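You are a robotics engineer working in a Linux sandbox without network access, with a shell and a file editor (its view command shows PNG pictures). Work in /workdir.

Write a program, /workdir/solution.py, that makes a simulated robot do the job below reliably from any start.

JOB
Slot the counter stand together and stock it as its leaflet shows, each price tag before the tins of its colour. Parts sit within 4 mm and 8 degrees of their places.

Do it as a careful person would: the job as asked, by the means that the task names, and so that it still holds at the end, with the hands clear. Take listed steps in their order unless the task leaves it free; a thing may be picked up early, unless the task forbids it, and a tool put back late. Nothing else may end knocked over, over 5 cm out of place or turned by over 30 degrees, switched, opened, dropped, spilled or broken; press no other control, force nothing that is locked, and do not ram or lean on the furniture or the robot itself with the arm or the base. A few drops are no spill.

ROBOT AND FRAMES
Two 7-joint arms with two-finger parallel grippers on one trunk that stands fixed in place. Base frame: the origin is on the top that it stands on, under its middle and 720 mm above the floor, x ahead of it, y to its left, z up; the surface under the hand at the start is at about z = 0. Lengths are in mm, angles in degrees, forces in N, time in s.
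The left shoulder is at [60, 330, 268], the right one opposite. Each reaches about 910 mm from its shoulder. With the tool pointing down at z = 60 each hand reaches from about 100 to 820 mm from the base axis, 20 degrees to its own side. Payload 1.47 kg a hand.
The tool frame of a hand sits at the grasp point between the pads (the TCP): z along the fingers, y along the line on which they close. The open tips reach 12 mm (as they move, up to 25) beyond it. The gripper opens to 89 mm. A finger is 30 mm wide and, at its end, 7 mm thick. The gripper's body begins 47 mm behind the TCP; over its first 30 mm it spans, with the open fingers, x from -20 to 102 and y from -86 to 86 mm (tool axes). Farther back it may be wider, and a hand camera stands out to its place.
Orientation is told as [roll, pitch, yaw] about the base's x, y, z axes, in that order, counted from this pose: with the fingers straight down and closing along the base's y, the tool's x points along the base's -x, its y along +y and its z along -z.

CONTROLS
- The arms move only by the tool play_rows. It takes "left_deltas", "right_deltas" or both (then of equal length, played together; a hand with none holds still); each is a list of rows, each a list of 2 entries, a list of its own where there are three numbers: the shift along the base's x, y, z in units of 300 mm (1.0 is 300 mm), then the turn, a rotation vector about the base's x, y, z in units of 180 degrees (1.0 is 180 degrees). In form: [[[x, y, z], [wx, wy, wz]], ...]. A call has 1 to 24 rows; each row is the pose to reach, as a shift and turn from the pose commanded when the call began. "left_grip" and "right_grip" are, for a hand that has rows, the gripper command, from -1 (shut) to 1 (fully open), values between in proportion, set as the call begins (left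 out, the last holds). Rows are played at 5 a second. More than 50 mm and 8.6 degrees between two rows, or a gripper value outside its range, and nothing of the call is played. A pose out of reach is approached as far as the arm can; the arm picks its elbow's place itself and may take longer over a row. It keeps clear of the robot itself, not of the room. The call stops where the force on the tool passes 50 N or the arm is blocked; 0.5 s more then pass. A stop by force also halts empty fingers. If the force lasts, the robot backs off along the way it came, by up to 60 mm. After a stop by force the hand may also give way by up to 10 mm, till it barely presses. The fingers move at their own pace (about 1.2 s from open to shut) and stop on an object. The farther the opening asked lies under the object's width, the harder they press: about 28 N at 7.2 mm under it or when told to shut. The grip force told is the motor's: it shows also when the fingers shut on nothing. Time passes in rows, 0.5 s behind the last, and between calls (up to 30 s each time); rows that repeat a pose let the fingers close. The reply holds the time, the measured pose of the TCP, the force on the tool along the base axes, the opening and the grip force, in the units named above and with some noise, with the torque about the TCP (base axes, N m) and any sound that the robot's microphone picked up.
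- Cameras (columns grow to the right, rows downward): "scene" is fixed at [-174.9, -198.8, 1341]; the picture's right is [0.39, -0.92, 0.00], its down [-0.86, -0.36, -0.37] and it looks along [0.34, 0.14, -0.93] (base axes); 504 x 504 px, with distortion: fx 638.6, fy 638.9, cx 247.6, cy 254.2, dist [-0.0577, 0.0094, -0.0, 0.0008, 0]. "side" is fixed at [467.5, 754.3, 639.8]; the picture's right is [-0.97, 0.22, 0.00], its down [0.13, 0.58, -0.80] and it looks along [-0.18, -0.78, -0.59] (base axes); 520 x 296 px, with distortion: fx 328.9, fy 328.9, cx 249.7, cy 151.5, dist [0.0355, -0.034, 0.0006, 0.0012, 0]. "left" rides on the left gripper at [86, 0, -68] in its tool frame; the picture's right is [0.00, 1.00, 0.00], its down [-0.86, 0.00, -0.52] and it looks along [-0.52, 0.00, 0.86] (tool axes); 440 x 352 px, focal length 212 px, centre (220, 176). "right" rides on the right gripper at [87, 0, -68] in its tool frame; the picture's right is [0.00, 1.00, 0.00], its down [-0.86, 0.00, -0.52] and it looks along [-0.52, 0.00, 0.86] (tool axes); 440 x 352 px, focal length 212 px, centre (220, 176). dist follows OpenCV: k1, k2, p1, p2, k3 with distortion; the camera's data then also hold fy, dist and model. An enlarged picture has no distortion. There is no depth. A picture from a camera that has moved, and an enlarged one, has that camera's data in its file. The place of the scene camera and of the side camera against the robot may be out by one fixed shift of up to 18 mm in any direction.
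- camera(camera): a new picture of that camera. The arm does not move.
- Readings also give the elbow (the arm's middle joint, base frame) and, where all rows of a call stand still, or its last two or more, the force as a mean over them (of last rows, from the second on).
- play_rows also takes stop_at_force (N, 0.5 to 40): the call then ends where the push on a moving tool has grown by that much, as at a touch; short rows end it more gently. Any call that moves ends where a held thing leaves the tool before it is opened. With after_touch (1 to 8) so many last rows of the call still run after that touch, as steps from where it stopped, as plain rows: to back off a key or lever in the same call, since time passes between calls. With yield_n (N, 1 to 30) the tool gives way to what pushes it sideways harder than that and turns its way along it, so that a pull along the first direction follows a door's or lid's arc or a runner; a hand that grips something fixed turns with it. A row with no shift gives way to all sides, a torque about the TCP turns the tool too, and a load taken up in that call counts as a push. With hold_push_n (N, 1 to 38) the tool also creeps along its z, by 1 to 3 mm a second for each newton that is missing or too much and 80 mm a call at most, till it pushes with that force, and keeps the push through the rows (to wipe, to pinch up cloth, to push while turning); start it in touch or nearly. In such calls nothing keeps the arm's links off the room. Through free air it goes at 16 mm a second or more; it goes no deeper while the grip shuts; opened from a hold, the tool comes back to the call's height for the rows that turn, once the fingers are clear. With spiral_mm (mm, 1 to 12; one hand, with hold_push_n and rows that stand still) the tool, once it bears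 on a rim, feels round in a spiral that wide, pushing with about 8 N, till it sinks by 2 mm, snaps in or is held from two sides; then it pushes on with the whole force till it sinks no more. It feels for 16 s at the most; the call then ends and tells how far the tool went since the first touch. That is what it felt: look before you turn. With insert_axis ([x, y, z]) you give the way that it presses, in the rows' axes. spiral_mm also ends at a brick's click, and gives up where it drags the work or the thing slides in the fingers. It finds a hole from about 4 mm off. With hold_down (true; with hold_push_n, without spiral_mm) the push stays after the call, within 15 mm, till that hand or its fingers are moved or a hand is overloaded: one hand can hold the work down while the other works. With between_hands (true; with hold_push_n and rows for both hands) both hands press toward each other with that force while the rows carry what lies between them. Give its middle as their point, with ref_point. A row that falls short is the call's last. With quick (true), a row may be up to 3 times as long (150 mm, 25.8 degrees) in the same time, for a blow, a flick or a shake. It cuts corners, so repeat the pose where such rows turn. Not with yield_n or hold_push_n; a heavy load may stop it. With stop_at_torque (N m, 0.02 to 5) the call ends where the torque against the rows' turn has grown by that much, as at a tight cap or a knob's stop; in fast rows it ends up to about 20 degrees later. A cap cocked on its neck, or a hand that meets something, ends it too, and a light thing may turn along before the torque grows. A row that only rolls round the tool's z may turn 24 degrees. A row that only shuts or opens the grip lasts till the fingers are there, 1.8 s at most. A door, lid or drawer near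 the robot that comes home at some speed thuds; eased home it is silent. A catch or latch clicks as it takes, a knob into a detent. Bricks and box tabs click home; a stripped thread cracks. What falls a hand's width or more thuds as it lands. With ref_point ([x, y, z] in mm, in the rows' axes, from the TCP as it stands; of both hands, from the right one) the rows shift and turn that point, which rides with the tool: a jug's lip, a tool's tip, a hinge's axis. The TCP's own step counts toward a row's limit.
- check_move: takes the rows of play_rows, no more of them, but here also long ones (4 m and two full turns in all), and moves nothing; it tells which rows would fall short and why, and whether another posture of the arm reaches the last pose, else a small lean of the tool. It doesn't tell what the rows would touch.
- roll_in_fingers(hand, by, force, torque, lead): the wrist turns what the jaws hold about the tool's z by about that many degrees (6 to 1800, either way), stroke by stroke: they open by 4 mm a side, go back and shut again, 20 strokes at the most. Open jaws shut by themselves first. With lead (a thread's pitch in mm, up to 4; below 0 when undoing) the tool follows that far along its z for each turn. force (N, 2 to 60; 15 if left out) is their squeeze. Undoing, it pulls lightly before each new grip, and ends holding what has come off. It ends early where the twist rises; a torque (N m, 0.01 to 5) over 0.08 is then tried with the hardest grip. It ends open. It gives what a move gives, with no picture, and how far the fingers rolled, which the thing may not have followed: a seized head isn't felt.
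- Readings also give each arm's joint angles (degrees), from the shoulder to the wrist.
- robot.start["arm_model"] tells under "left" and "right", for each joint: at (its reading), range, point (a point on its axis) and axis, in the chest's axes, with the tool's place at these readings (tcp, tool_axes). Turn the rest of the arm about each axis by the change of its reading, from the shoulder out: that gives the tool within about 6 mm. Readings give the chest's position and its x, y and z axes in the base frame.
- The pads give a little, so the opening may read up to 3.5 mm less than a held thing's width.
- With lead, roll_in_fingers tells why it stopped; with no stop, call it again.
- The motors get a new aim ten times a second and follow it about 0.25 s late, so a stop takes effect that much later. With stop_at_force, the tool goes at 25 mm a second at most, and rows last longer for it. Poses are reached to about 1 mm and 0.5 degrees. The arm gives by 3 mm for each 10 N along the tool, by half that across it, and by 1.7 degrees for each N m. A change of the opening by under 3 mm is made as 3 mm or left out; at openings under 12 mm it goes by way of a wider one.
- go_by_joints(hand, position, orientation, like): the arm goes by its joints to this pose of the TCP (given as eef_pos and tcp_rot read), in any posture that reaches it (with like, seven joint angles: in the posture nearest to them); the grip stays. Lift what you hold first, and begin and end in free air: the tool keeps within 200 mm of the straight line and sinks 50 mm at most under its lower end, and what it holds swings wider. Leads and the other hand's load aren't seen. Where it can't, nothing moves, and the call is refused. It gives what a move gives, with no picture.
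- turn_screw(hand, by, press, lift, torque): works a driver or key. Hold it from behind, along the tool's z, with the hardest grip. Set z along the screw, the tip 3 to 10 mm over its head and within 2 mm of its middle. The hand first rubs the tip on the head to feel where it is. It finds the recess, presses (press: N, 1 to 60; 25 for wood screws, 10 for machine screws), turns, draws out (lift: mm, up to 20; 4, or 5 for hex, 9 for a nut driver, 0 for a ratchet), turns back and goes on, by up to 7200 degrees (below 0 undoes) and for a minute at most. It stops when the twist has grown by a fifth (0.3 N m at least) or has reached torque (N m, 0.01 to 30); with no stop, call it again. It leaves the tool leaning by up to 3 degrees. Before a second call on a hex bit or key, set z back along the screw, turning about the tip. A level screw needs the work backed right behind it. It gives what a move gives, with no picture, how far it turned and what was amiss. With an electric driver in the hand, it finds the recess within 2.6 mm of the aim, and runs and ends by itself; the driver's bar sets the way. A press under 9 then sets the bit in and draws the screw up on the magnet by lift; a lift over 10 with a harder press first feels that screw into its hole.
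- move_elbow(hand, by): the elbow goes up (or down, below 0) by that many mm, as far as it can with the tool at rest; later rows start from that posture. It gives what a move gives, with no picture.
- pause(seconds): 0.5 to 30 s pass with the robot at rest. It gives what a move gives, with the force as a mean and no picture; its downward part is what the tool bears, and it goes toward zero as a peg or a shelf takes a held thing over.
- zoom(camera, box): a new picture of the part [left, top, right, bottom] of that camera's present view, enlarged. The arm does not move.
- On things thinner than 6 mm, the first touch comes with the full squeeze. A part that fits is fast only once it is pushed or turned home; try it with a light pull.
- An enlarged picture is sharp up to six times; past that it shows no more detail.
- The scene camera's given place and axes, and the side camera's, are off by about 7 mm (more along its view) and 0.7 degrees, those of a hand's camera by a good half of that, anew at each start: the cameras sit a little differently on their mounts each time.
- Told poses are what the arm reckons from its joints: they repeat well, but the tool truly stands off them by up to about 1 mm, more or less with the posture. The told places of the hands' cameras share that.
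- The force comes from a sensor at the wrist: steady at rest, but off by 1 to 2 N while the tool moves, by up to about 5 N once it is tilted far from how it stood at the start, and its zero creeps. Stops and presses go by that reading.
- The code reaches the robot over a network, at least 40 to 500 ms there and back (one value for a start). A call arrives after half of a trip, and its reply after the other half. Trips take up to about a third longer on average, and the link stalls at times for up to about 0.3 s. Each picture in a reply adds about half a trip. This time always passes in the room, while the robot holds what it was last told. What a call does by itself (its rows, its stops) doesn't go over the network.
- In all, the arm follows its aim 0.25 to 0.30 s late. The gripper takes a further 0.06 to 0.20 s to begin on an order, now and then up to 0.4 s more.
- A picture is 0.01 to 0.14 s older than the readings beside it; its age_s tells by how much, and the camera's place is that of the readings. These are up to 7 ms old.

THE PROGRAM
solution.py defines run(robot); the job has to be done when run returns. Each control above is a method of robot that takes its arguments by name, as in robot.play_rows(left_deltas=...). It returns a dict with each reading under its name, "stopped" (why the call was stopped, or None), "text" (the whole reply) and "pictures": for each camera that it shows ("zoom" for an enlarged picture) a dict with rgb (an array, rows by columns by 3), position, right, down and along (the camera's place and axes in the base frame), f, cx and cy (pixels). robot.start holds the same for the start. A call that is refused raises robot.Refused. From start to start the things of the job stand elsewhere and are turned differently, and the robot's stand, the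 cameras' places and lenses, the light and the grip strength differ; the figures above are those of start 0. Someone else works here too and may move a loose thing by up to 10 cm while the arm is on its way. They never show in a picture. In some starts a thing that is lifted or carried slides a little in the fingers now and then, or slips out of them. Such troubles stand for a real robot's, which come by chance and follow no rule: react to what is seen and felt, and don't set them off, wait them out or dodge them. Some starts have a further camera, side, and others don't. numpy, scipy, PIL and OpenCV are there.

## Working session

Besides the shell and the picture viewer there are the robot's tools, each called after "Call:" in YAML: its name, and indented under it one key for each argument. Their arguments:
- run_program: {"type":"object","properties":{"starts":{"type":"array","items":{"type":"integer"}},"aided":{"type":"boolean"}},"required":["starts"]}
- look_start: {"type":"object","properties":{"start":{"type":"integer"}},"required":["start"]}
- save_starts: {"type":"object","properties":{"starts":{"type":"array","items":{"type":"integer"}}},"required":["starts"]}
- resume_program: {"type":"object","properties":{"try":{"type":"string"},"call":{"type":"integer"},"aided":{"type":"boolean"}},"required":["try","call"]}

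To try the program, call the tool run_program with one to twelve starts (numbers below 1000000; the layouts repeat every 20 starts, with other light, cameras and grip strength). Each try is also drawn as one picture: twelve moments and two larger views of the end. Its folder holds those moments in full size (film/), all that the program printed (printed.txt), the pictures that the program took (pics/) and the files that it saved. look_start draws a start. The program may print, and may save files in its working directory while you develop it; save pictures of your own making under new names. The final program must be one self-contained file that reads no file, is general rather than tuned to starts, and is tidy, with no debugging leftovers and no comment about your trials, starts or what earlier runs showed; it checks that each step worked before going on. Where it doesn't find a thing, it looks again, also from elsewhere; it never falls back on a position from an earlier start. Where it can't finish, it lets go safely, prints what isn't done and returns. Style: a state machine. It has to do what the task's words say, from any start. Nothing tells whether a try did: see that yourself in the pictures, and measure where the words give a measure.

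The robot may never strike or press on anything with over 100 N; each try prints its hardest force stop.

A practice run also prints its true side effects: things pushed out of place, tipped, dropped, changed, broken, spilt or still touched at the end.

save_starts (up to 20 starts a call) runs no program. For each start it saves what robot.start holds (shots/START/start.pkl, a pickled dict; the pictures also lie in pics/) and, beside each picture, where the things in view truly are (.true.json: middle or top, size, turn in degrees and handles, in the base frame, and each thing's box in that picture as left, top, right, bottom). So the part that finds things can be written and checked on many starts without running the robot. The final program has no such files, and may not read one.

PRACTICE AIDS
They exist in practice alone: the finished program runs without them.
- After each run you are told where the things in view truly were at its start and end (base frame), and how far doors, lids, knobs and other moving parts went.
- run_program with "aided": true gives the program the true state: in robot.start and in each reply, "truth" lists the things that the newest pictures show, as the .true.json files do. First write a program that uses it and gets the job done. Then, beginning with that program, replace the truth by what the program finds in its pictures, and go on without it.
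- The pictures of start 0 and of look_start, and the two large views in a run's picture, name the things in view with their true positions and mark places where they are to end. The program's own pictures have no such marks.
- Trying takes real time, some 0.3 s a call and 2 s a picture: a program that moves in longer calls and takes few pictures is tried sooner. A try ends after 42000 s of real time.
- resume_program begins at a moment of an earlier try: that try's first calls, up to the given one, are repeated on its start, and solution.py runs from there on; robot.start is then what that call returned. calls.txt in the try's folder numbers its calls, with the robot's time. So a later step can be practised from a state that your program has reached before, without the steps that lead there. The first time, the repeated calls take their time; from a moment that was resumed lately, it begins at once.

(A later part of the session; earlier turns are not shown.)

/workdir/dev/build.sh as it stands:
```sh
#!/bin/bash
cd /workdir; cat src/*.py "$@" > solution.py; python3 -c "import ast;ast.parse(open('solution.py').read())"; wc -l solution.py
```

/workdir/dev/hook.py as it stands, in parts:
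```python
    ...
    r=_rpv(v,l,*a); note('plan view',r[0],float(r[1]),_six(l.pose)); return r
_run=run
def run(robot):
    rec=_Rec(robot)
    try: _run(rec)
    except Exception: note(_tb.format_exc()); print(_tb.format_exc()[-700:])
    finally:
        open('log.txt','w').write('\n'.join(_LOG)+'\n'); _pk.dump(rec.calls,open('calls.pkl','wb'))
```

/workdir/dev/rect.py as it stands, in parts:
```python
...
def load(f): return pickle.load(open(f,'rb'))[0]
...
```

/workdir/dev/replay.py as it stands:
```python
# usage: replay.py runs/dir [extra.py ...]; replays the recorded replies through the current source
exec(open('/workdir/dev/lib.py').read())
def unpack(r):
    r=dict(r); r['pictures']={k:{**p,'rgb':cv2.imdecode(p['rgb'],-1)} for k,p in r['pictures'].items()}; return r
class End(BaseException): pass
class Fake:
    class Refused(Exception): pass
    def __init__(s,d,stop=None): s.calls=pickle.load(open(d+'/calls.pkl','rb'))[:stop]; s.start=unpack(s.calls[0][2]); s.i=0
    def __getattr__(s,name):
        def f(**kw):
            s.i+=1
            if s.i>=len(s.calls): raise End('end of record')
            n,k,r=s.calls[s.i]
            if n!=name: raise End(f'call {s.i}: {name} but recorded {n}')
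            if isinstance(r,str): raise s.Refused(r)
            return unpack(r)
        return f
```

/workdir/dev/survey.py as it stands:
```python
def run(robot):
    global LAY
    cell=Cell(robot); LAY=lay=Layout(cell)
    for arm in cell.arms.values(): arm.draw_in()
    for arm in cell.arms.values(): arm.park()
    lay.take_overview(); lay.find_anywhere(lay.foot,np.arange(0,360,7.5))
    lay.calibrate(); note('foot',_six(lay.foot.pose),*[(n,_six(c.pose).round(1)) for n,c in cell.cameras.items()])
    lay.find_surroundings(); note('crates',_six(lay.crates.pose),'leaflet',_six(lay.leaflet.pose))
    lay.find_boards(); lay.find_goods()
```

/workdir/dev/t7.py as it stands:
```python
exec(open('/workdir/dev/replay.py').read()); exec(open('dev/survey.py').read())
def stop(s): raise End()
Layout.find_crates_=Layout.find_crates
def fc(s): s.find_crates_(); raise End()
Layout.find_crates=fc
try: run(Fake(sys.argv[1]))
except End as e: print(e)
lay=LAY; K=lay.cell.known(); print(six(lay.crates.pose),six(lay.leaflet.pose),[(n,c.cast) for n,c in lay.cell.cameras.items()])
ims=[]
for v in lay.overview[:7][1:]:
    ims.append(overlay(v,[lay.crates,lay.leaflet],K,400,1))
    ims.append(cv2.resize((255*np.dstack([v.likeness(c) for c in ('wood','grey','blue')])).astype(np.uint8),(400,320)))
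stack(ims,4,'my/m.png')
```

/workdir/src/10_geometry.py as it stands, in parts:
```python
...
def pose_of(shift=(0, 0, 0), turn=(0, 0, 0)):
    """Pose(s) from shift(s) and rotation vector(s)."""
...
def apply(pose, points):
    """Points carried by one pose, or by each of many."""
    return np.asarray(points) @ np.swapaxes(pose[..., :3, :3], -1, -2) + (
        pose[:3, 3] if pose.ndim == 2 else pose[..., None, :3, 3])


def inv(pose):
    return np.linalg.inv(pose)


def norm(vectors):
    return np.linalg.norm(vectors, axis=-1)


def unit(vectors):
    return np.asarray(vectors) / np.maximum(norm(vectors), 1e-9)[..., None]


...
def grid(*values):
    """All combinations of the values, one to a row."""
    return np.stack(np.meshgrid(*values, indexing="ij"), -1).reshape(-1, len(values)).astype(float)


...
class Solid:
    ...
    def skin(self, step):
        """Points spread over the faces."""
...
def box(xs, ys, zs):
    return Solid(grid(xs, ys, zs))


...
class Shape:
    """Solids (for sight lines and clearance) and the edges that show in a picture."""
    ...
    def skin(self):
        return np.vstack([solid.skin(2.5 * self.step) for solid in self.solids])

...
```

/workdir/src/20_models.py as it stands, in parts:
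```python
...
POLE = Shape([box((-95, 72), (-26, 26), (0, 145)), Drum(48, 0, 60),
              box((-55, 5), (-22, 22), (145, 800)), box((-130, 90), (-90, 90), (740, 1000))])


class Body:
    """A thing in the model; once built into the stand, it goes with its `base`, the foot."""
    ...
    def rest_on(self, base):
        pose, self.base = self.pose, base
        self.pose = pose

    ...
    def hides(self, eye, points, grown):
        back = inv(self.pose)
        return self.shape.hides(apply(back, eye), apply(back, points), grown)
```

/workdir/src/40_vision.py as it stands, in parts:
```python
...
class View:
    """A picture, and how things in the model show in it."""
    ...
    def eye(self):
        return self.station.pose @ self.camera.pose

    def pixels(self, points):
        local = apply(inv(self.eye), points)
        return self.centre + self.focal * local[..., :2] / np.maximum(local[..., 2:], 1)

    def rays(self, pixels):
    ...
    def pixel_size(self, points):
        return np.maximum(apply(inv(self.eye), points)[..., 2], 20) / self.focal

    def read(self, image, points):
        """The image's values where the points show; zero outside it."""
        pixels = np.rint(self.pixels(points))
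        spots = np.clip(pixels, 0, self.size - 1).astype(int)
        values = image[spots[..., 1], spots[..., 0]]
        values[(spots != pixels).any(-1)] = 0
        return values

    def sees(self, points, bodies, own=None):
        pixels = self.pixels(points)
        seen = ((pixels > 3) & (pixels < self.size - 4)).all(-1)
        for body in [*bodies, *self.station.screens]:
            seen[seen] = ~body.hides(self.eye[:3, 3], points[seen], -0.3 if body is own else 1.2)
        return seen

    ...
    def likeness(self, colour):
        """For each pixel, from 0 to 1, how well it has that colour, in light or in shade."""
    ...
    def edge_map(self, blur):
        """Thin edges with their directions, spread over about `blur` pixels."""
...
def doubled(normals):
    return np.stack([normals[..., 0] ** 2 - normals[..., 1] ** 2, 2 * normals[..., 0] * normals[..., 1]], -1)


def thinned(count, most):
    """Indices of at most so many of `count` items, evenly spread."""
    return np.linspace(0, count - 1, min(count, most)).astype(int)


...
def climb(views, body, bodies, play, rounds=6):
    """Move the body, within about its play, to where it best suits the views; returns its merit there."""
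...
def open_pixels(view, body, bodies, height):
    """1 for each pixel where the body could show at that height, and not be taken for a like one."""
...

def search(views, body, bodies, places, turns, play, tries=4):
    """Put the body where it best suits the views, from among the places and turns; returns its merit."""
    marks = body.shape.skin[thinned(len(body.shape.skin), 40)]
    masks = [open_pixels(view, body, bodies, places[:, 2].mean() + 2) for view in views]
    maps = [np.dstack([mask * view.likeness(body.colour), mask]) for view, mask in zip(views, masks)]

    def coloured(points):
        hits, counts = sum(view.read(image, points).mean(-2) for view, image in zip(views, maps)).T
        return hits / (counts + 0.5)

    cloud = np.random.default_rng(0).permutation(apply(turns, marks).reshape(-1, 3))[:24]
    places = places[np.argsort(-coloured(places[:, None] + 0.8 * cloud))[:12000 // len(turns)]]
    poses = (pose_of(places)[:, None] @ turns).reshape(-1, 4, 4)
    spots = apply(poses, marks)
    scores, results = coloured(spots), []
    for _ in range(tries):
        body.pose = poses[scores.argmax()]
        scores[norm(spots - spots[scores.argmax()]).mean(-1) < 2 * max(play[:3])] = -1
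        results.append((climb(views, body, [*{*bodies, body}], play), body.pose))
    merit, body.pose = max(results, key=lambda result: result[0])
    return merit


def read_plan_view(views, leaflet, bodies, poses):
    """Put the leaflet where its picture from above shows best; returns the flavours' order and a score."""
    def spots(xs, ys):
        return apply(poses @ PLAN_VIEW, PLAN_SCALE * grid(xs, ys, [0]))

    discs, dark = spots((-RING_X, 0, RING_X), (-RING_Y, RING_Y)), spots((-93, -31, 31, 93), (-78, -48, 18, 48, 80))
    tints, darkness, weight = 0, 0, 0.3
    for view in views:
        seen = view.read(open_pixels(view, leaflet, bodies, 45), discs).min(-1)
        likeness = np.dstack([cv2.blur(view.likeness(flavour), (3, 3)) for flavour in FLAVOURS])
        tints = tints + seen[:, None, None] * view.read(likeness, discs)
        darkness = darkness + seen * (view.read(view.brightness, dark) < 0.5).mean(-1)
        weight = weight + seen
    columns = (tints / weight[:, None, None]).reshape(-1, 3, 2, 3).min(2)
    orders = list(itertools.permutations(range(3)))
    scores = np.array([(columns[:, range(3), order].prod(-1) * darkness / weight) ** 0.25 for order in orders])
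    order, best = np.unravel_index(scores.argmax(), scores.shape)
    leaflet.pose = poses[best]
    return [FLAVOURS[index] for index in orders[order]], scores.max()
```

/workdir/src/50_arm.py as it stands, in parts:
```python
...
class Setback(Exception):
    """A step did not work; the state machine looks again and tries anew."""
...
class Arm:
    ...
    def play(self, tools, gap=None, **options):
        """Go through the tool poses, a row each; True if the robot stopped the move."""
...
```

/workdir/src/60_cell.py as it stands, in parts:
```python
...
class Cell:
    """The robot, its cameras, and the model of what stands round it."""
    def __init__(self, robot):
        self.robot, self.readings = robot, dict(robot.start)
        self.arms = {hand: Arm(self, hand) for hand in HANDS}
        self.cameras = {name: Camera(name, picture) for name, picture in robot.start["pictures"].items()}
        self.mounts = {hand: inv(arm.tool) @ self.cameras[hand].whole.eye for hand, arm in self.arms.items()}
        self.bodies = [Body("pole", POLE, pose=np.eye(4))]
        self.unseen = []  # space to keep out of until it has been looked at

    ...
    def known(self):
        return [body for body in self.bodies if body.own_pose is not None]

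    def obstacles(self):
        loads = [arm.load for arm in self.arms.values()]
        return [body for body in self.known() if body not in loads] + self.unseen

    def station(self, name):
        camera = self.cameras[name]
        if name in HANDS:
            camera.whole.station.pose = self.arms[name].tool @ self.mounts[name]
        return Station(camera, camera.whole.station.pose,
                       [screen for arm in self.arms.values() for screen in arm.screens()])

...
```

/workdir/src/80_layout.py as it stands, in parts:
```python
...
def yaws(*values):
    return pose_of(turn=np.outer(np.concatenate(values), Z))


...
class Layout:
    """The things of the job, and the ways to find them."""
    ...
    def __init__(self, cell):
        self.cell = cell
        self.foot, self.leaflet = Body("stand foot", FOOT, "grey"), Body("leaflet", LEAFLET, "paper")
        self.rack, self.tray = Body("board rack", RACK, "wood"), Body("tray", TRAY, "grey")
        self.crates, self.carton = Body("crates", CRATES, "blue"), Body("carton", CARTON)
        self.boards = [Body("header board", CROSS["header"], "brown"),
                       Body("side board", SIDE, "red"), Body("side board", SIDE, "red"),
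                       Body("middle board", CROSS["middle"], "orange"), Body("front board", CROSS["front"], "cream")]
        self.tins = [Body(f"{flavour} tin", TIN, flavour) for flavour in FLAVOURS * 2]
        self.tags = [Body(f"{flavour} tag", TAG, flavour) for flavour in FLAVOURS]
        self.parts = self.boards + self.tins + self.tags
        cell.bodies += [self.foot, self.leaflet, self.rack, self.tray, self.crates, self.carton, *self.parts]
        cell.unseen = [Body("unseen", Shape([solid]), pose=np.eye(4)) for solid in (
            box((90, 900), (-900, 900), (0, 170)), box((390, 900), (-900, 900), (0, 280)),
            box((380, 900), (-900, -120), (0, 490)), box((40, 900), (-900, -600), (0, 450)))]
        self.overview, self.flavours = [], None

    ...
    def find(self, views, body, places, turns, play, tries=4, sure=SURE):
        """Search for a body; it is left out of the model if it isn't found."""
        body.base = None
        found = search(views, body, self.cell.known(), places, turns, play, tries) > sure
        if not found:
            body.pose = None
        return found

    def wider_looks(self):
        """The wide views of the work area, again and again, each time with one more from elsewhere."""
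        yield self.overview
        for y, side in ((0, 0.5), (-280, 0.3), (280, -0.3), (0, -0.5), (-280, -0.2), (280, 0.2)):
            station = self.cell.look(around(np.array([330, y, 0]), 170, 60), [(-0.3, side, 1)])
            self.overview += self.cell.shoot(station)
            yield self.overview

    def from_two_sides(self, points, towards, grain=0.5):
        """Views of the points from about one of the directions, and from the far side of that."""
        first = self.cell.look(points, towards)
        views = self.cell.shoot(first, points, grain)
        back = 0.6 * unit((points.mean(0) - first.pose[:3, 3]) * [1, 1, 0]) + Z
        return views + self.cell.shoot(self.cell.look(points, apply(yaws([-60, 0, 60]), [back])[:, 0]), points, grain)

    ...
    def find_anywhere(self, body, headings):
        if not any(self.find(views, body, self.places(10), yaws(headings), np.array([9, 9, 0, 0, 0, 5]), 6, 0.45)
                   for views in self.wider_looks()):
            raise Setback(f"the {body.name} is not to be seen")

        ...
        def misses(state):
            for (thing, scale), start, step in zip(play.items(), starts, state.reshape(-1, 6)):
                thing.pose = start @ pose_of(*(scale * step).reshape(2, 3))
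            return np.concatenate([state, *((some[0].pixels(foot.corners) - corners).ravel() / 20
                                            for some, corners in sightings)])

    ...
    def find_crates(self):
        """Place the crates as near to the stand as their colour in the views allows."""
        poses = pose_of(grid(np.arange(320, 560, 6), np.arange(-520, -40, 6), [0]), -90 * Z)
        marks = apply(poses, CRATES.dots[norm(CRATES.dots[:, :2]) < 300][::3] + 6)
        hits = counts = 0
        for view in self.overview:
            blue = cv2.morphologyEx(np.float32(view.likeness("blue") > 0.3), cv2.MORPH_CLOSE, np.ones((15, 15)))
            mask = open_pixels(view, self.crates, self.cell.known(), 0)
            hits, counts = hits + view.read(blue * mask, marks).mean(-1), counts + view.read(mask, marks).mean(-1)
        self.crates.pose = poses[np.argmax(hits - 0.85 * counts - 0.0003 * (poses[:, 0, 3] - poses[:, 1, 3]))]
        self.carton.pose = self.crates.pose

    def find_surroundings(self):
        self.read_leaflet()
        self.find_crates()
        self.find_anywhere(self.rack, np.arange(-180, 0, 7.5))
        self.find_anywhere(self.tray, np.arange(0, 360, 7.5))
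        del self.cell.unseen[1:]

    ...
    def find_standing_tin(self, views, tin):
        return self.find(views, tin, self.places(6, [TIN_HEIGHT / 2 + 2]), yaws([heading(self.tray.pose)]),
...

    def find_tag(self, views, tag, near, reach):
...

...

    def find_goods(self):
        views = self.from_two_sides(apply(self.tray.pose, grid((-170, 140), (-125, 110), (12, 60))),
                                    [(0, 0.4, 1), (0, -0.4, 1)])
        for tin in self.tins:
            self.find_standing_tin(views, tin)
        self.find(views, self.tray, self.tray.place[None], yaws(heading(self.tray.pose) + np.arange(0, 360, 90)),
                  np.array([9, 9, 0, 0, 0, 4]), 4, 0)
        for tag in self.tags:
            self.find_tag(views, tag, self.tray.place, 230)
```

View /workdir/my/m.png

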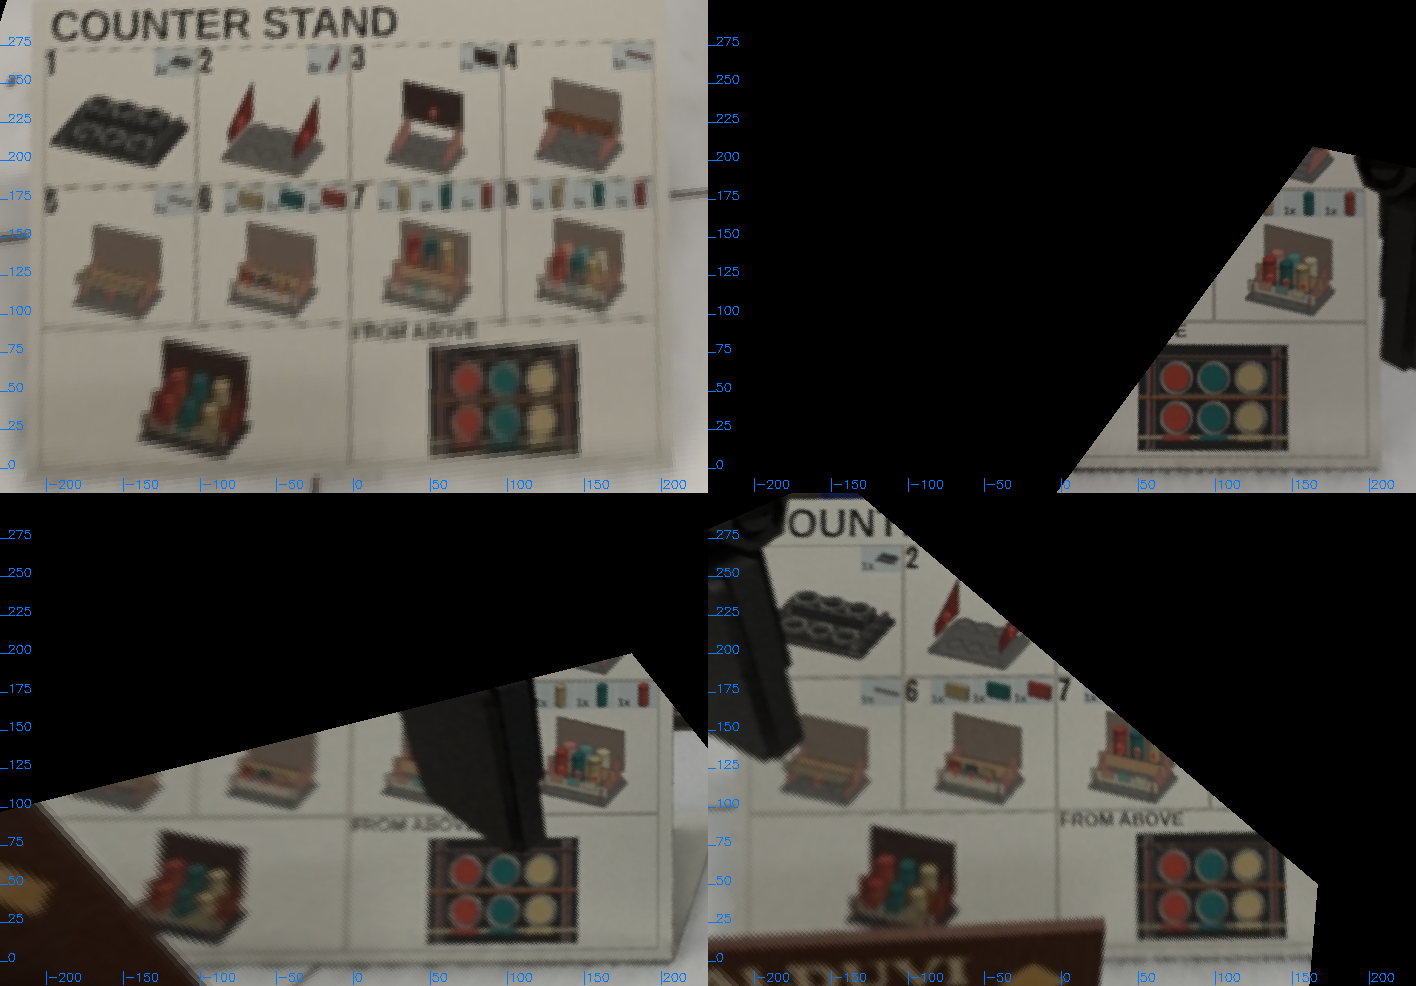

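```bash
cd /workdir && cat >> dev/replay.py <<'EOF'
def note(*a): pass
def _six(p): return np.r_[p[:3,3],Rotation.from_matrix(p[:3,:3]).as_euler('xyz',degrees=True)]
six=_six
EOF
rm my/m.png; python3 dev/t7.py runs/009_start31
```

```text
[ 464. -262.    0.    0.    0.  -90.] [481.61 173.36   0.     0.     0.   -94.9 ] [('scene', array([ 0.02, -0.03], dtype=float32)), ('right', array([ 0.  , -0.02], dtype=float32)), ('left', array([ 0.05, -0.05], dtype=float32)), ('side', array([-0.01, -0.02], dtype=float32))]
```

View /workdir/my/m.png

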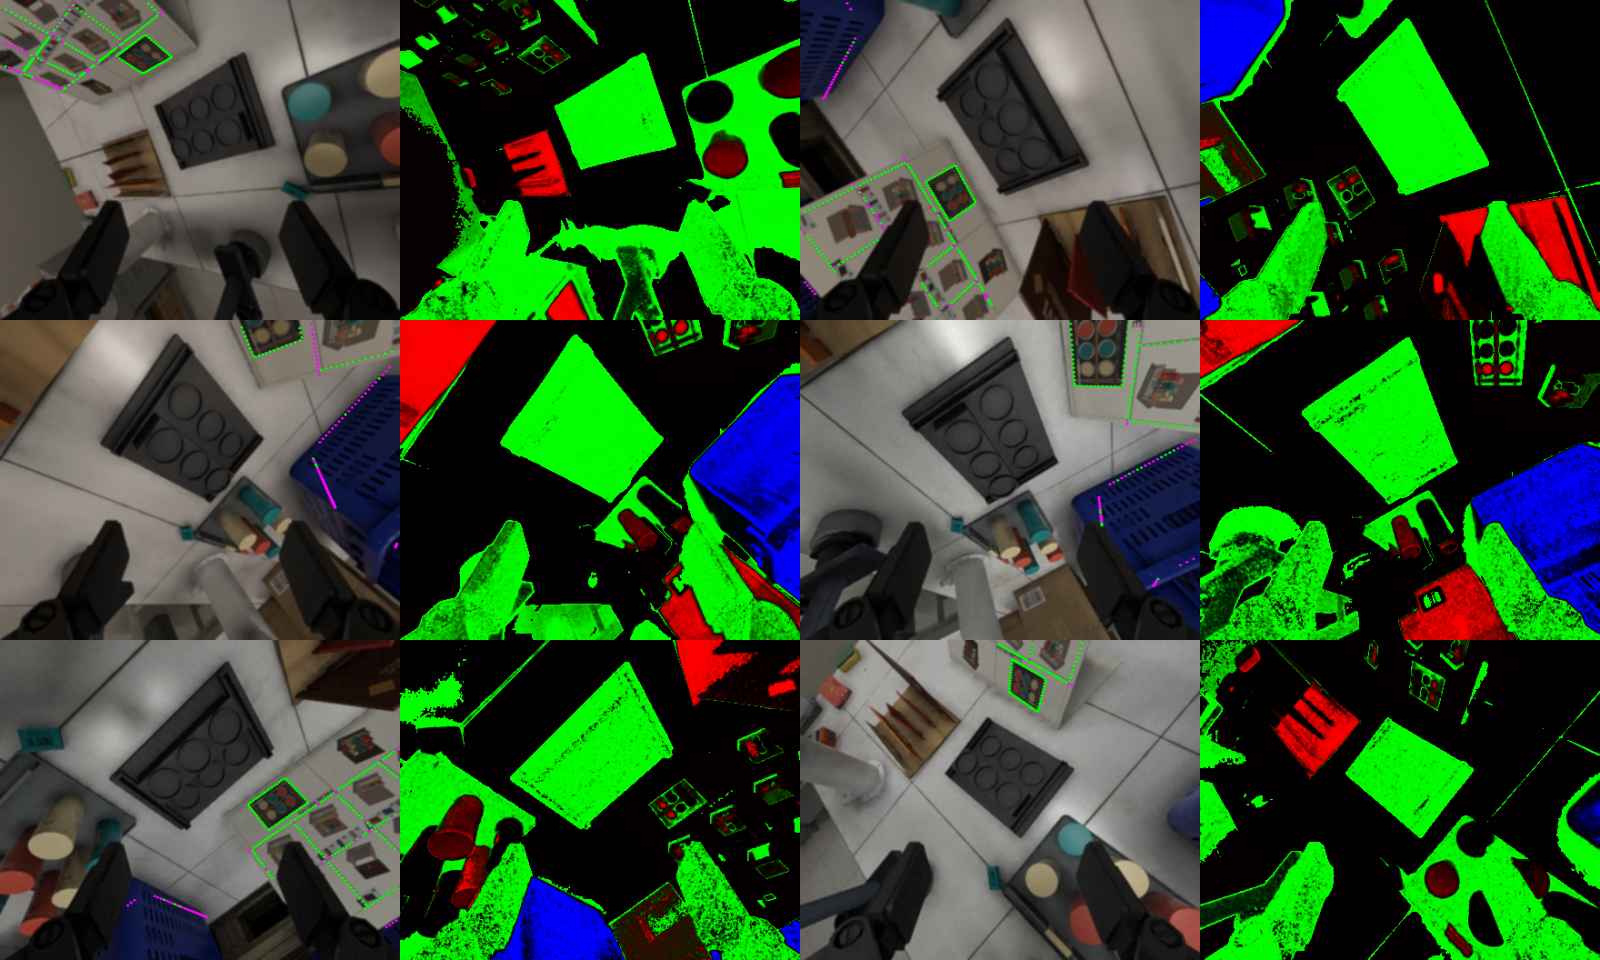

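```bash
cd /workdir && python3 - <<'EOF'
s=open('src/40_vision.py').read()
a=s.index('def search('); b=s.index('def read_plan_view')
s=s[:a]+'''def search(views, body, bodies, places, turns, play, tries=4):
    """Put the body where it best suits the views, from among the places and turns; returns its merit."""
    shape = body.shape
    marks, some = shape.skin[thinned(len(shape.skin), 40)], thinned(len(shape.dots), 90)
    masks = [open_pixels(view, body, bodies, places[:, 2].mean() + 2) for view in views]
    maps = [np.dstack([mask * view.likeness(body.colour), mask]) for view, mask in zip(views, masks)]

    def coloured(points):
        hits, counts = sum(view.read(image, points).mean(-2) for view, image in zip(views, maps)).T
        return hits / (counts + 0.5)

    def edged(poses):
        dots, ends = apply(poses, shape.dots[some]), apply(poses, shape.dots[some] + shape.ways[some])
        hits = counts = 0
        for view, mask in zip(views, masks):
            edges = view.edge_map(0.35 * max(play[:3]) / view.pixel_size(dots[0, 0])) * mask[..., None]
            hits -= (view.read(edges, dots) * doubled(unit(view.pixels(ends) - view.pixels(dots)))).sum(-1).mean(-1)
            counts += view.read(mask, dots).mean(-1)
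        return hits / (counts + 0.5)

    cloud = np.random.default_rng(0).permutation(apply(turns, marks).reshape(-1, 3))[:32]
    places = places[np.argsort(-coloured(places[:, None] + 0.8 * cloud))[:16000 // len(turns)]]
    poses = (pose_of(places)[:, None] @ turns).reshape(-1, 4, 4)
    poses = poses[np.argsort(-coloured(apply(poses, marks)))[:5000]]
    spots = apply(poses, marks)
    scores, results = coloured(spots) + 1.5 * edged(poses), []
    bodies = [other for other in bodies if other is not body] + [body]
    for _ in range(min(tries, len(poses))):
        body.pose = poses[scores.argmax()]
        scores[norm(spots - spots[scores.argmax()]).mean(-1) < 2 * max(play[:3])] = -1
        results.append((climb(views, body, bodies, play), body.pose))
    merit, body.pose = max(results, key=lambda result: result[0])
    return merit


'''+s[b:]
s=s.replace('''        local = apply(inv(self.eye), points)
        return self.centre + self.focal * local[..., :2] / np.maximum(local[..., 2:], 1)
''','''        local = apply(inv(self.eye), points.reshape(-1, 3)).reshape(points.shape)
        return self.centre + local[..., :2] * (self.focal / np.maximum(local[..., 2:], 1))
''').replace('''        pixels = np.rint(self.pixels(points))
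        spots = np.clip(pixels, 0, self.size - 1).astype(int)
        values = image[spots[..., 1], spots[..., 0]]
        values[(spots != pixels).any(-1)] = 0
        return values
''','''        back = inv(self.eye)
        across, down, depth = back[:3, :3] @ points.reshape(-1, 3).T + back[:3, 3:]
        scale = self.focal / np.maximum(depth, 1)
        column, row = across * scale + self.centre[0] + 0.5, down * scale + self.centre[1] + 0.5
        inside = np.flatnonzero((column > 0) & (column < self.size[0]) & (row > 0) & (row < self.size[1]))
        values = np.zeros(depth.shape + image.shape[2:], np.float32)
        values[inside] = image[row[inside].astype(int), column[inside].astype(int)]
        return values.reshape(points.shape[:-1] + image.shape[2:])
''').replace('''            seen[seen] = ~body.hides(''','''            if seen.any():
                seen[seen] = ~body.hides(''')
open('src/40_vision.py','w').write(s)
s=open('src/20_models.py').read()
s=s.replace(''',
              box((-55, 5), (-22, 22), (145, 800)), box((-130, 90), (-90, 90), (740, 1000))])''',''', box((-55, 5), (-22, 22), (145, 740))])
HEAD = Shape([box((-130, 90), (-90, 90), (740, 1000))])
# Where low things and tall things may stand, as long as they haven't been seen.
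LOW_ZONE = Shape([box((90, 900), (-900, 900), (0, 170))])
TALL_ZONE = Shape([box((390, 900), (-900, 900), (0, 280)), box((380, 900), (-900, -120), (0, 490)),
                   box((40, 900), (-900, -600), (0, 450))])''')
open('src/20_models.py','w').write(s)
s=open('src/60_cell.py').read()
s=s.replace('''        self.unseen = []  # space to keep out of until it has been looked at''','''        self.keep_out = [HEAD, LOW_ZONE, TALL_ZONE]''').replace('''if body not in loads] + self.unseen''','''if body not in loads] + [
            Body("zone", shape, pose=np.eye(4)) for shape in self.keep_out]''')
open('src/60_cell.py','w').write(s)
s=open('src/80_layout.py').read()
a=s.index('        cell.unseen = ['); b=s.index('        self.overview, self.flavours')
s=s[:a]+s[b:]
s=s.replace('''        self.find_anywhere(self.tray, np.arange(0, 360, 7.5))
        del self.cell.unseen[1:]''','''        self.cell.keep_out.remove(TALL_ZONE)''')
s=s.replace('''        hits = counts = 0
        for view in self.overview:''','''        misses = 0.002 * (poses[:, 0, 3] - poses[:, 1, 3])
        for view in self.overview:''').replace('''            mask = open_pixels(view, self.crates, self.cell.known(), 0)
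            hits, counts = hits + view.read(blue * mask, marks).mean(-1), counts + view.read(mask, marks).mean(-1)
        self.crates.pose = poses[np.argmax(hits - 0.85 * counts - 0.0003 * (poses[:, 0, 3] - poses[:, 1, 3]))]
        self.carton.pose = self.crates.pose''','''            misses += view.read((1 - blue) * open_pixels(view, self.crates, self.cell.known(), 0), marks).mean(-1)
        self.crates.pose = self.carton.pose = poses[misses.argmin()]''')
a=s.index('    def find_goods(')
s=s[:a]+'''    def find_goods(self):
        for views in self.wider_looks():
            found = [tin.place for tin in self.tins if self.find_standing_tin(views, tin)]
            if len(found) > 2:
                break
        else:
            raise Setback("the tins are not to be seen")
        middle = np.mean(found, 0) * [1, 1, 0] - 30 * X
        views = self.from_two_sides(middle + grid((-130, 110), (-140, 170), (12, 60)), [(0, 0.4, 1), (0, -0.4, 1)])
        for tin in self.tins:
            tin.pose = None
        for tin in self.tins:
            self.find_standing_tin(views, tin)
        if not self.find(views, self.tray, self.places(8, near=middle, reach=80), yaws(np.arange(0, 360, 6)),
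                         np.array([8, 8, 0, 0, 0, 4]), 6, 0.4):
            raise Setback("the tray is not to be seen")
        for tag in self.tags:
            self.find_tag(views, tag, self.tray.place, 230)


'''
open('src/80_layout.py','w').write(s)
s=open('dev/hook.py').read()
s=s.replace("_run=run\n","""_CELL=[]; _STATES=[]
_ci=Cell.__init__
def _init(s,robot): _ci(s,robot); _CELL.append(s)
Cell.__init__=_init
def snap(label):
    c=_CELL[-1]; _STATES.append((label,len(getattr(c.robot,'calls',[])),{n:(k.pose,k.cast) for n,k in c.cameras.items()},[(b.name,None if b.own_pose is None else b.pose,b.base is not None) for b in c.bodies]))
_run=run
""").replace("    finally:\n","    finally:\n        snap('end'); _pk.dump(_STATES,open('states.pkl','wb'))\n")
open('dev/hook.py','w').write(s)
s=open('dev/replay.py').read()
s+='''def restore(d,state=-1):
    """cell and layout as at a saved state, and all views of the run by call number"""
    f=Fake(d); cell=Cell(f); lay=Layout(cell); label,n,cams,bodies=pickle.load(open(d+'/states.pkl','rb'))[state]; V={}; st=None
    for k,(p,c) in cams.items(): cell.cameras[k].pose,cell.cameras[k].cast=p,c
    at=dict(cell.readings)
    for i,(name,kw,r) in enumerate(f.calls):
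        if isinstance(r,str): continue
        cell.readings.update(r)
        if i<n: at=dict(cell.readings)
        if name!='zoom': st=None; continue
        if st is None or st.camera.name!=kw['camera']: st=cell.station(kw['camera'])
        V[i]=View(st,unpack(r)['pictures']['zoom'])
    cell.readings=at; cell.keep_out=[HEAD]
    for b,(name,p,based) in zip(cell.bodies,bodies):
        b.pose=p
        if based: b.rest_on(lay.foot)
    return cell,lay,V
'''
open('dev/replay.py','w').write(s)
EOF
cat > dev/lg.sh <<'EOF'
#!/bin/bash
# lg.sh dir : notes without the moves
grep -v '^# [0-9]* \(go_b\|play\).*\] *$' $1/log.txt | sed 's/array//g' | tr -s ' ' | cut -c1-${2:-170}
EOF
chmod +x dev/lg.sh; dev/build.sh dev/survey.py dev/hook.py
```

```text
1532 solution.py
```

Call:
run_program:
  starts: [31,34]

```text
start 31: the program ran to its end; ended at 98 s after 79 calls; force stops 0; side effects: none; picture: runs/010_start31/film.png
truly, at the start (base frame, mm): stand foot middle [322.0, 2.0, 27.0], turned 92.0 degrees; sloping side board middle [267.0, 329.0, 65.0], turned -93.0 degrees; sloping side board middle [310.0, 326.0, 65.0], turned -93.0 degrees; low front board middle [179.0, 334.0, 28.0], turned -93.0 degrees; middle board middle [223.0, 331.0, 32.0], turned -93.0 degrees; header board middle [354.0, 324.0, 86.0], turned -93.0 degrees; strawberry price tag middle [165.0, -358.0, 26.0], turned -89.0 degrees; strawberry wafer tin middle [230.0, -281.0, 52.0], turned -89.0 degrees; strawberry wafer tin middle [307.0, -355.0, 52.0], turned -89.0 degrees; pandan price tag middle [146.0, -138.0, 10.0], turned -128.0 degrees; pandan wafer tin middle [232.0, -357.0, 52.0], turned -89.0 degrees; pandan wafer tin middle [303.0, -203.0, 52.0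], turned -89.0 degrees; vanilla price tag middle [163.0, -282.0, 26.0], turned -89.0 degrees; vanilla wafer tin middle [228.0, -205.0, 52.0], turned -89.0 degrees; vanilla wafer tin middle [305.0, -279.0, 52.0], turned -89.0 degrees; strawberry wafer multipack middle [454.0, -404.0, 257.0], turned 86.0 degrees
truly, at the end (base frame, mm): stand foot middle [322.0, 2.0, 27.0], turned 92.0 degrees; sloping side board middle [267.0, 329.0, 65.0], turned -93.0 degrees; sloping side board middle [310.0, 326.0, 65.0], turned -93.0 degrees; low front board middle [179.0, 334.0, 28.0], turned -93.0 degrees; middle board middle [223.0, 331.0, 32.0], turned -93.0 degrees; header board middle [354.0, 324.0, 86.0], turned -93.0 degrees; strawberry price tag middle [165.0, -358.0, 26.0], turned -89.0 degrees; strawberry wafer tin middle [230.0, -281.0, 52.0], turned -89.0 degrees; strawberry wafer tin middle [307.0, -355.0, 52.0], turned -89.0 degrees; pandan price tag middle [146.0, -138.0, 10.0], turned -128.0 degrees; pandan wafer tin middle [232.0, -357.0, 52.0], turned -89.0 degrees; pandan wafer tin middle [303.0, -203.0, 52.0], turned -89.0 degrees; vanilla price tag middle [163.0, -282.0, 26.0], turned -89.0 degrees; vanilla wafer tin middle [228.0, -205.0, 52.0], turned -89.0 degrees; vanilla wafer tin middle [305.0, -279.0, 52.0], turned -89.0 degrees; board rack middle [267.0, 329.0, 13.0], turned -93.0 degrees
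                  ~~~~~~~~~~~~~~^^
  File "solution.py", line 1462, in find_goods
    found = [tin.place for tin in self.tins if self.find_standing_tin(views, tin)]
                                               ~~~~~~~~~~~~~~~~~~~~~~^^^^^^^^^^^^
  File "solution.py", line 1446, in find_standing_tin
    return self.find(views, tin, self.places(6, [TIN_HEIGHT / 2 + 2]), yaws([heading(self.tray.pose)]),
                                                                             ~~~~~~~^^^^^^^^^^^^^^^^
  File "solution.py", line 48, in heading
    return np.degrees(np.arctan2(pose[1, 0], pose[0, 0]))
                                 ~~~~^^^^^^
TypeError: 'NoneType' object is not subscriptable

start 34: the program ran to its end; ended at 175 s after 88 calls; force stops 0; side effects: none; picture: runs/010_start34/film.png
truly, at the start (base frame, mm): stand foot middle [326.0, 8.0, 27.0], turned -84.0 degrees; sloping side board middle [316.0, 315.0, 65.0], turned -95.0 degrees; sloping side board middle [360.0, 311.0, 65.0], turned -95.0 degrees; low front board middle [229.0, 322.0, 28.0], turned -95.0 degrees; middle board middle [272.0, 318.0, 32.0], turned -95.0 degrees; header board middle [404.0, 307.0, 86.0], turned -95.0 degrees; strawberry price tag middle [205.0, -329.0, 17.0], turned -90.0 degrees; strawberry wafer tin middle [263.0, -278.0, 52.0], turned -128.0 degrees; strawberry wafer tin middle [362.0, -356.0, 52.0], turned -90.0 degrees; pandan price tag middle [220.0, -204.0, 26.0], turned -90.0 degrees; pandan wafer tin middle [287.0, -356.0, 52.0], turned -90.0 degrees; pandan wafer tin middle [362.0, -204.0, 52.0], turned -90.0 degrees; vanilla price tag middle [302.0, -192.0, 18.0], turned -89.0 degrees; vanilla wafer tin middle [260.0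, -201.0, 52.0], turned 0.0 degrees; vanilla wafer tin middle [362.0, -280.0, 52.0], turned -90.0 degrees; strawberry wafer multipack middle [501.0, -406.0, 257.0], turned 87.0 degrees
truly, at the end (base frame, mm): stand foot middle [326.0, 8.0, 27.0], turned -84.0 degrees; sloping side board middle [316.0, 315.0, 65.0], turned -95.0 degrees; sloping side board middle [360.0, 311.0, 65.0], turned -95.0 degrees; low front board middle [229.0, 322.0, 28.0], turned -95.0 degrees; middle board middle [272.0, 318.0, 32.0], turned -95.0 degrees; header board middle [404.0, 307.0, 86.0], turned -95.0 degrees; strawberry price tag middle [205.0, -329.0, 17.0], turned -90.0 degrees; strawberry wafer tin middle [263.0, -278.0, 52.0], turned -128.0 degrees; strawberry wafer tin middle [362.0, -356.0, 52.0], turned -90.0 degrees; pandan price tag middle [220.0, -204.0, 26.0], turned -90.0 degrees; pandan wafer tin middle [287.0, -356.0, 52.0], turned -90.0 degrees; pandan wafer tin middle [362.0, -204.0, 52.0], turned -90.0 degrees; vanilla price tag middle [302.0, -192.0, 18.0], turned -89.0 degrees; vanilla wafer tin middle [260.0, -201.0, 52.0], turned 0.0 degrees; vanilla wafer tin middle [362.0, -280.0, 52.0], turned -90.0 degrees; strawberry wafer multipack middle [501.0, -406.0, 257.0], turned 87.0 degrees
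truly, parts that move: left full carton flap turns from 0 (shut) to 190 (open) degrees: 243 at the start, 243 to 243 on the way, 243 at the end
Traceback (most recent call last):
  File "solution.py", line 1528, in run
    try: _run(rec)
         ~~~~^^^^^
  File "solution.py", line 1487, in run
    lay.find_surroundings(); note('crates',_six(lay.crates.pose),'leaflet',_six(lay.leaflet.pose))
    ~~~~~~~~~~~~~~~~~~~~~^^
  File "solution.py", line 1435, in find_surroundings
    self.find_anywhere(self.rack, np.arange(-180, 0, 7.5))
    ~~~~~~~~~~~~~~~~~~^^^^^^^^^^^^^^^^^^^^^^^^^^^^^^^^^^^^
  File "solution.py", line 1354, in find_anywhere
    raise Setback(f"the {body.name} is not to be seen")
<run_path>.Setback: the board rack is not to be seen
```

```bash
cd /workdir && for d in runs/010_*; do dev/lg.sh $d; done
```

```text
search stand foot 4 merit 0.64 [336.9 -3.6 0. 0. 0. 91.8] [ 84.8 95.6 132.8] cpu 4.57
# 12 go_b l t 21.10 [289.9 -77.1 253.8] [-18.1 -3. 115.8] F [0.4 0.4 0.7] gap 88.80 [ 63 2 6 112 -19 72 11] OFF 5 
search stand foot 1 merit 0.57 [319.7 -0.6 1.9 -0.3 -0.3 91.9] [81.3 98.1 62.7] cpu 1.96
search stand foot 1 merit 0.58 [320.2 3. -1. -1.3 -0.4 92. ] [76.3 99.2 68.3] cpu 1.83
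search stand foot 1 merit 0.59 [323.9 1.5 2.3 -0.6 0.7 91.7] [82. 97.8 64.2] cpu 1.80
search stand foot 1 merit 0.56 [322.5 -2.8 -1. -0.3 0.7 92.1] [84.2 93. 64.3] cpu 1.84
search stand foot 1 merit 0.54 [325.8 1.8 -0.5 -0.6 0.3 92.2] [80.8 92. 68. ] cpu 1.99
search stand foot 1 merit 0.55 [321.4 -0.6 -2.2 -0.2 -0.4 92.3] [84.5 93.8 66.8] cpu 2.60
search stand foot 1 merit 0.56 [337.2 -3.9 3.3 -1.8 0.6 91.5] [85.5 96.3 73.7] cpu 1.83
foot [322.1 1.5 0.3 -0. 0. 92.3] ('scene', ([ 7.5, -10.1, 0.6, -1.2, -0.9, -0.6])) ('right', ([-0.9, -2.2, -0.5, 0. , -0.1, -0. ])) ('left', ([-4.4, -0.5, 4.5, 0.1, 0.4, 
plan view ['strawberry', 'pandan', 'vanilla'] 0.92 [471. 171. 0. 0. 0. -90.]
plan view ['strawberry', 'pandan', 'vanilla'] 0.77 [480. 174. 0. 0. 0. -94.]
search board rack 10 merit 0.49 [262.7 327.3 0. 0. 0. -90.8] [ 71.3 59.2 297.4] cpu 5.50
crates [ 416. -256. 0. 0. 0. -90.] leaflet [481.5 172.8 0. 0. 0. -94.5]
search header board 8 merit 0.32 [350.2 326.8 85.5 0.2 0.1 -91.1] [ 46.4 38.2 117.7] cpu 2.99
search side board 8 merit 0.62 [267.3 330.2 64. 1.3 -0. -92.7] [ 78.2 77.2 113.3] cpu 3.16
search side board 8 merit 0.46 [308.7 328.1 64.8 -0.1 0.2 -91.2] [ 45.1 63.5 121.1] cpu 3.07
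search middle board 8 merit 0.47 [221. 333.9 31.2 -0.8 0.2 -91.7] [49. 64.4 94. ] cpu 1.75
search front board 8 merit 0.52 [213.7 336.1 27.5 -0.8 -0. -91.9] [50. 85. 63.9] cpu 1.74
Traceback (most recent call last):
 File "solution.py", line 1528, in run
 try: _run(rec)
 ~~~~^^^^^
 File "solution.py", line 1488, in run
 lay.find_boards(); lay.find_goods()
 ~~~~~~~~~~~~~~^^
 File "solution.py", line 1462, in find_goods
 found = [tin.place for tin in self.tins if self.find_standing_tin(views, tin)]
 ~~~~~~~~~~~~~~~~~~~~~~^^^^^^^^^^^^
 File "solution.py", line 1446, in find_standing_tin
 return self.find(views, tin, self.places(6, [TIN_HEIGHT / 2 + 2]), yaws([heading(self.tray.pose)]),
 ~~~~~~~^^^^^^^^^^^^^^^^
 File "solution.py", line 48, in heading
 return np.degrees(np.arctan2(pose[1, 0], pose[0, 0]))
 ~~~~^^^^^^
TypeError: 'NoneType' object is not subscriptable

search stand foot 4 merit 0.64 [328.8 -0.8 0. 0. 0. -82.9] [ 84.4 97.9 113.3] cpu 4.03
# 13 go_b l t 23.70 [295.1 -70. 258.3] [-9.2 -7.5 97.7] F [ 0.4 -0.3 0.4] gap 88.70 [ 60 1 5 110 -12 73 -14] OFF 4 
search stand foot 1 merit 0.55 [322.1 10. 3.1 0.2 0.7 -84. ] [86.3 90.2 65.1] cpu 1.98
search stand foot 1 merit 0.55 [326.3 11.3 0.8 0.7 0.2 -83.9] [84.3 92.4 70.1] cpu 1.86
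search stand foot 1 merit 0.55 [323.5 5.2 3.6 -0.2 0.2 -84.1] [80.9 94.7 62. ] cpu 1.69
# 36 go_b r t 55.50 [229. 17.2 354.7] [ 8.7 -4.8 -120.7] F [ 0.1 0.2 -0.1] gap 88.70 [ 64 -13 4 109 -7 90 9] OFF 5 
# 37 go_b r t 57.20 [293.2 102.4 249.1] [ 17.1 -9.6 -118.3] F [ 0.2 -0.2 0.3] gap 88.70 [ 63 12 6 98 -17 82 11] OFF 6 
search stand foot 1 merit 0.55 [322. 1.8 -0.3 -0.3 -0.6 -84.1] [82.7 95.1 62.1] cpu 1.89
search stand foot 1 merit 0.55 [331.8 2.2 -2.7 0.9 0.2 -83.9] [83.6 94.8 70.1] cpu 2.30
search stand foot 1 merit 0.57 [319.4 7.7 -4.8 0.2 0.4 -84. ] [86. 94.5 68.7] cpu 1.94
search stand foot 1 merit 0.57 [328.2 -1.4 4.6 1.6 -0.3 -82.9] [87.9 96.2 79.8] cpu 1.78
foot [325.2 7.6 0.2 0. 0. -83.8] ('scene', ([-2.4, -8.4, 7.9, -0.4, -0.4, 1. ])) ('right', ([-1.6, -5.9, -3.1, -0. , 0.4, -0.1])) ('left', ([-2.8, -3.3, 2.7, 0.2, 0.1, -0
plan view ['strawberry', 'pandan', 'vanilla'] 0.90 [513. 199. 0. 0. 0. -82.]
plan view ['strawberry', 'pandan', 'vanilla'] 0.77 [507.1 198.2 0. 0. 0. -78. ]
search board rack 10 merit 0.42 [314.1 315.7 0. 0. 0. -94.7] [ 70.1 56.7 333.6] cpu 5.68
# 71 go_b l t 111.30 [176.6 91.7 408.9] [ 0.2 0. -90. ] F [0.6 0. 0.2] gap 88.70 [ 59 -38 3 120 2 98 152] OFF 4 
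# 72 go_b l t 112.80 [238.1 86.9 326.6] [ 17.7 -3.4 -93.6] F [0.6 0. 0. ] gap 88.70 [ 59 -46 3 143 -12 72 151] OFF 4 
search board rack 11 merit 0.43 [314.1 315.8 0. 0. 0. -94.7] [ 71.7 56.7 358.1] cpu 5.81
search board rack 12 merit 0.43 [314.1 315.8 0. 0. 0. -94.7] [ 71.7 56.7 358.1] cpu 5.75
search board rack 13 merit 0.43 [314.2 315.7 0. 0. 0. -94.8] [ 70.9 55.9 432.6] cpu 6.60
search board rack 14 merit 0.43 [314.4 315.7 0. 0. 0. -94.8] [ 71.2 56.5 476.8] cpu 7.53
# 86 go_b r t 165.30 [ 249.4 -394. 322.2] [ 20.6 28.6 -73. ] F [ 0.1 -0.5 0.4] gap 88.70 [ -51 -48 -3 143 27 103 -153] OFF 5 
search board rack 15 merit 0.43 [314.4 315.7 0. 0. 0. -94.8] [ 71.2 56.5 476.8] cpu 7.79
search board rack 16 merit 0.43 [314.5 315.7 0. 0. 0. -94.8] [ 71. 53.9 539.6] cpu 8.35
Traceback (most recent call last):
 File "solution.py", line 1528, in run
 try: _run(rec)
 ~~~~^^^^^
 File "solution.py", line 1487, in run
 lay.find_surroundings(); note('crates',_six(lay.crates.pose),'leaflet',_six(lay.leaflet.pose))
 ~~~~~~~~~~~~~~~~~~~~~^^
 File "solution.py", line 1435, in find_surroundings
 self.find_anywhere(self.rack, np.arange(-180, 0, 7.5))
 ~~~~~~~~~~~~~~~~~~^^^^^^^^^^^^^^^^^^^^^^^^^^^^^^^^^^^^
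 File "solution.py", line 1354, in find_anywhere
 raise Setback(f"the {body.name} is not to be seen")
<run_path>.Setback: the board rack is not to be seen
```

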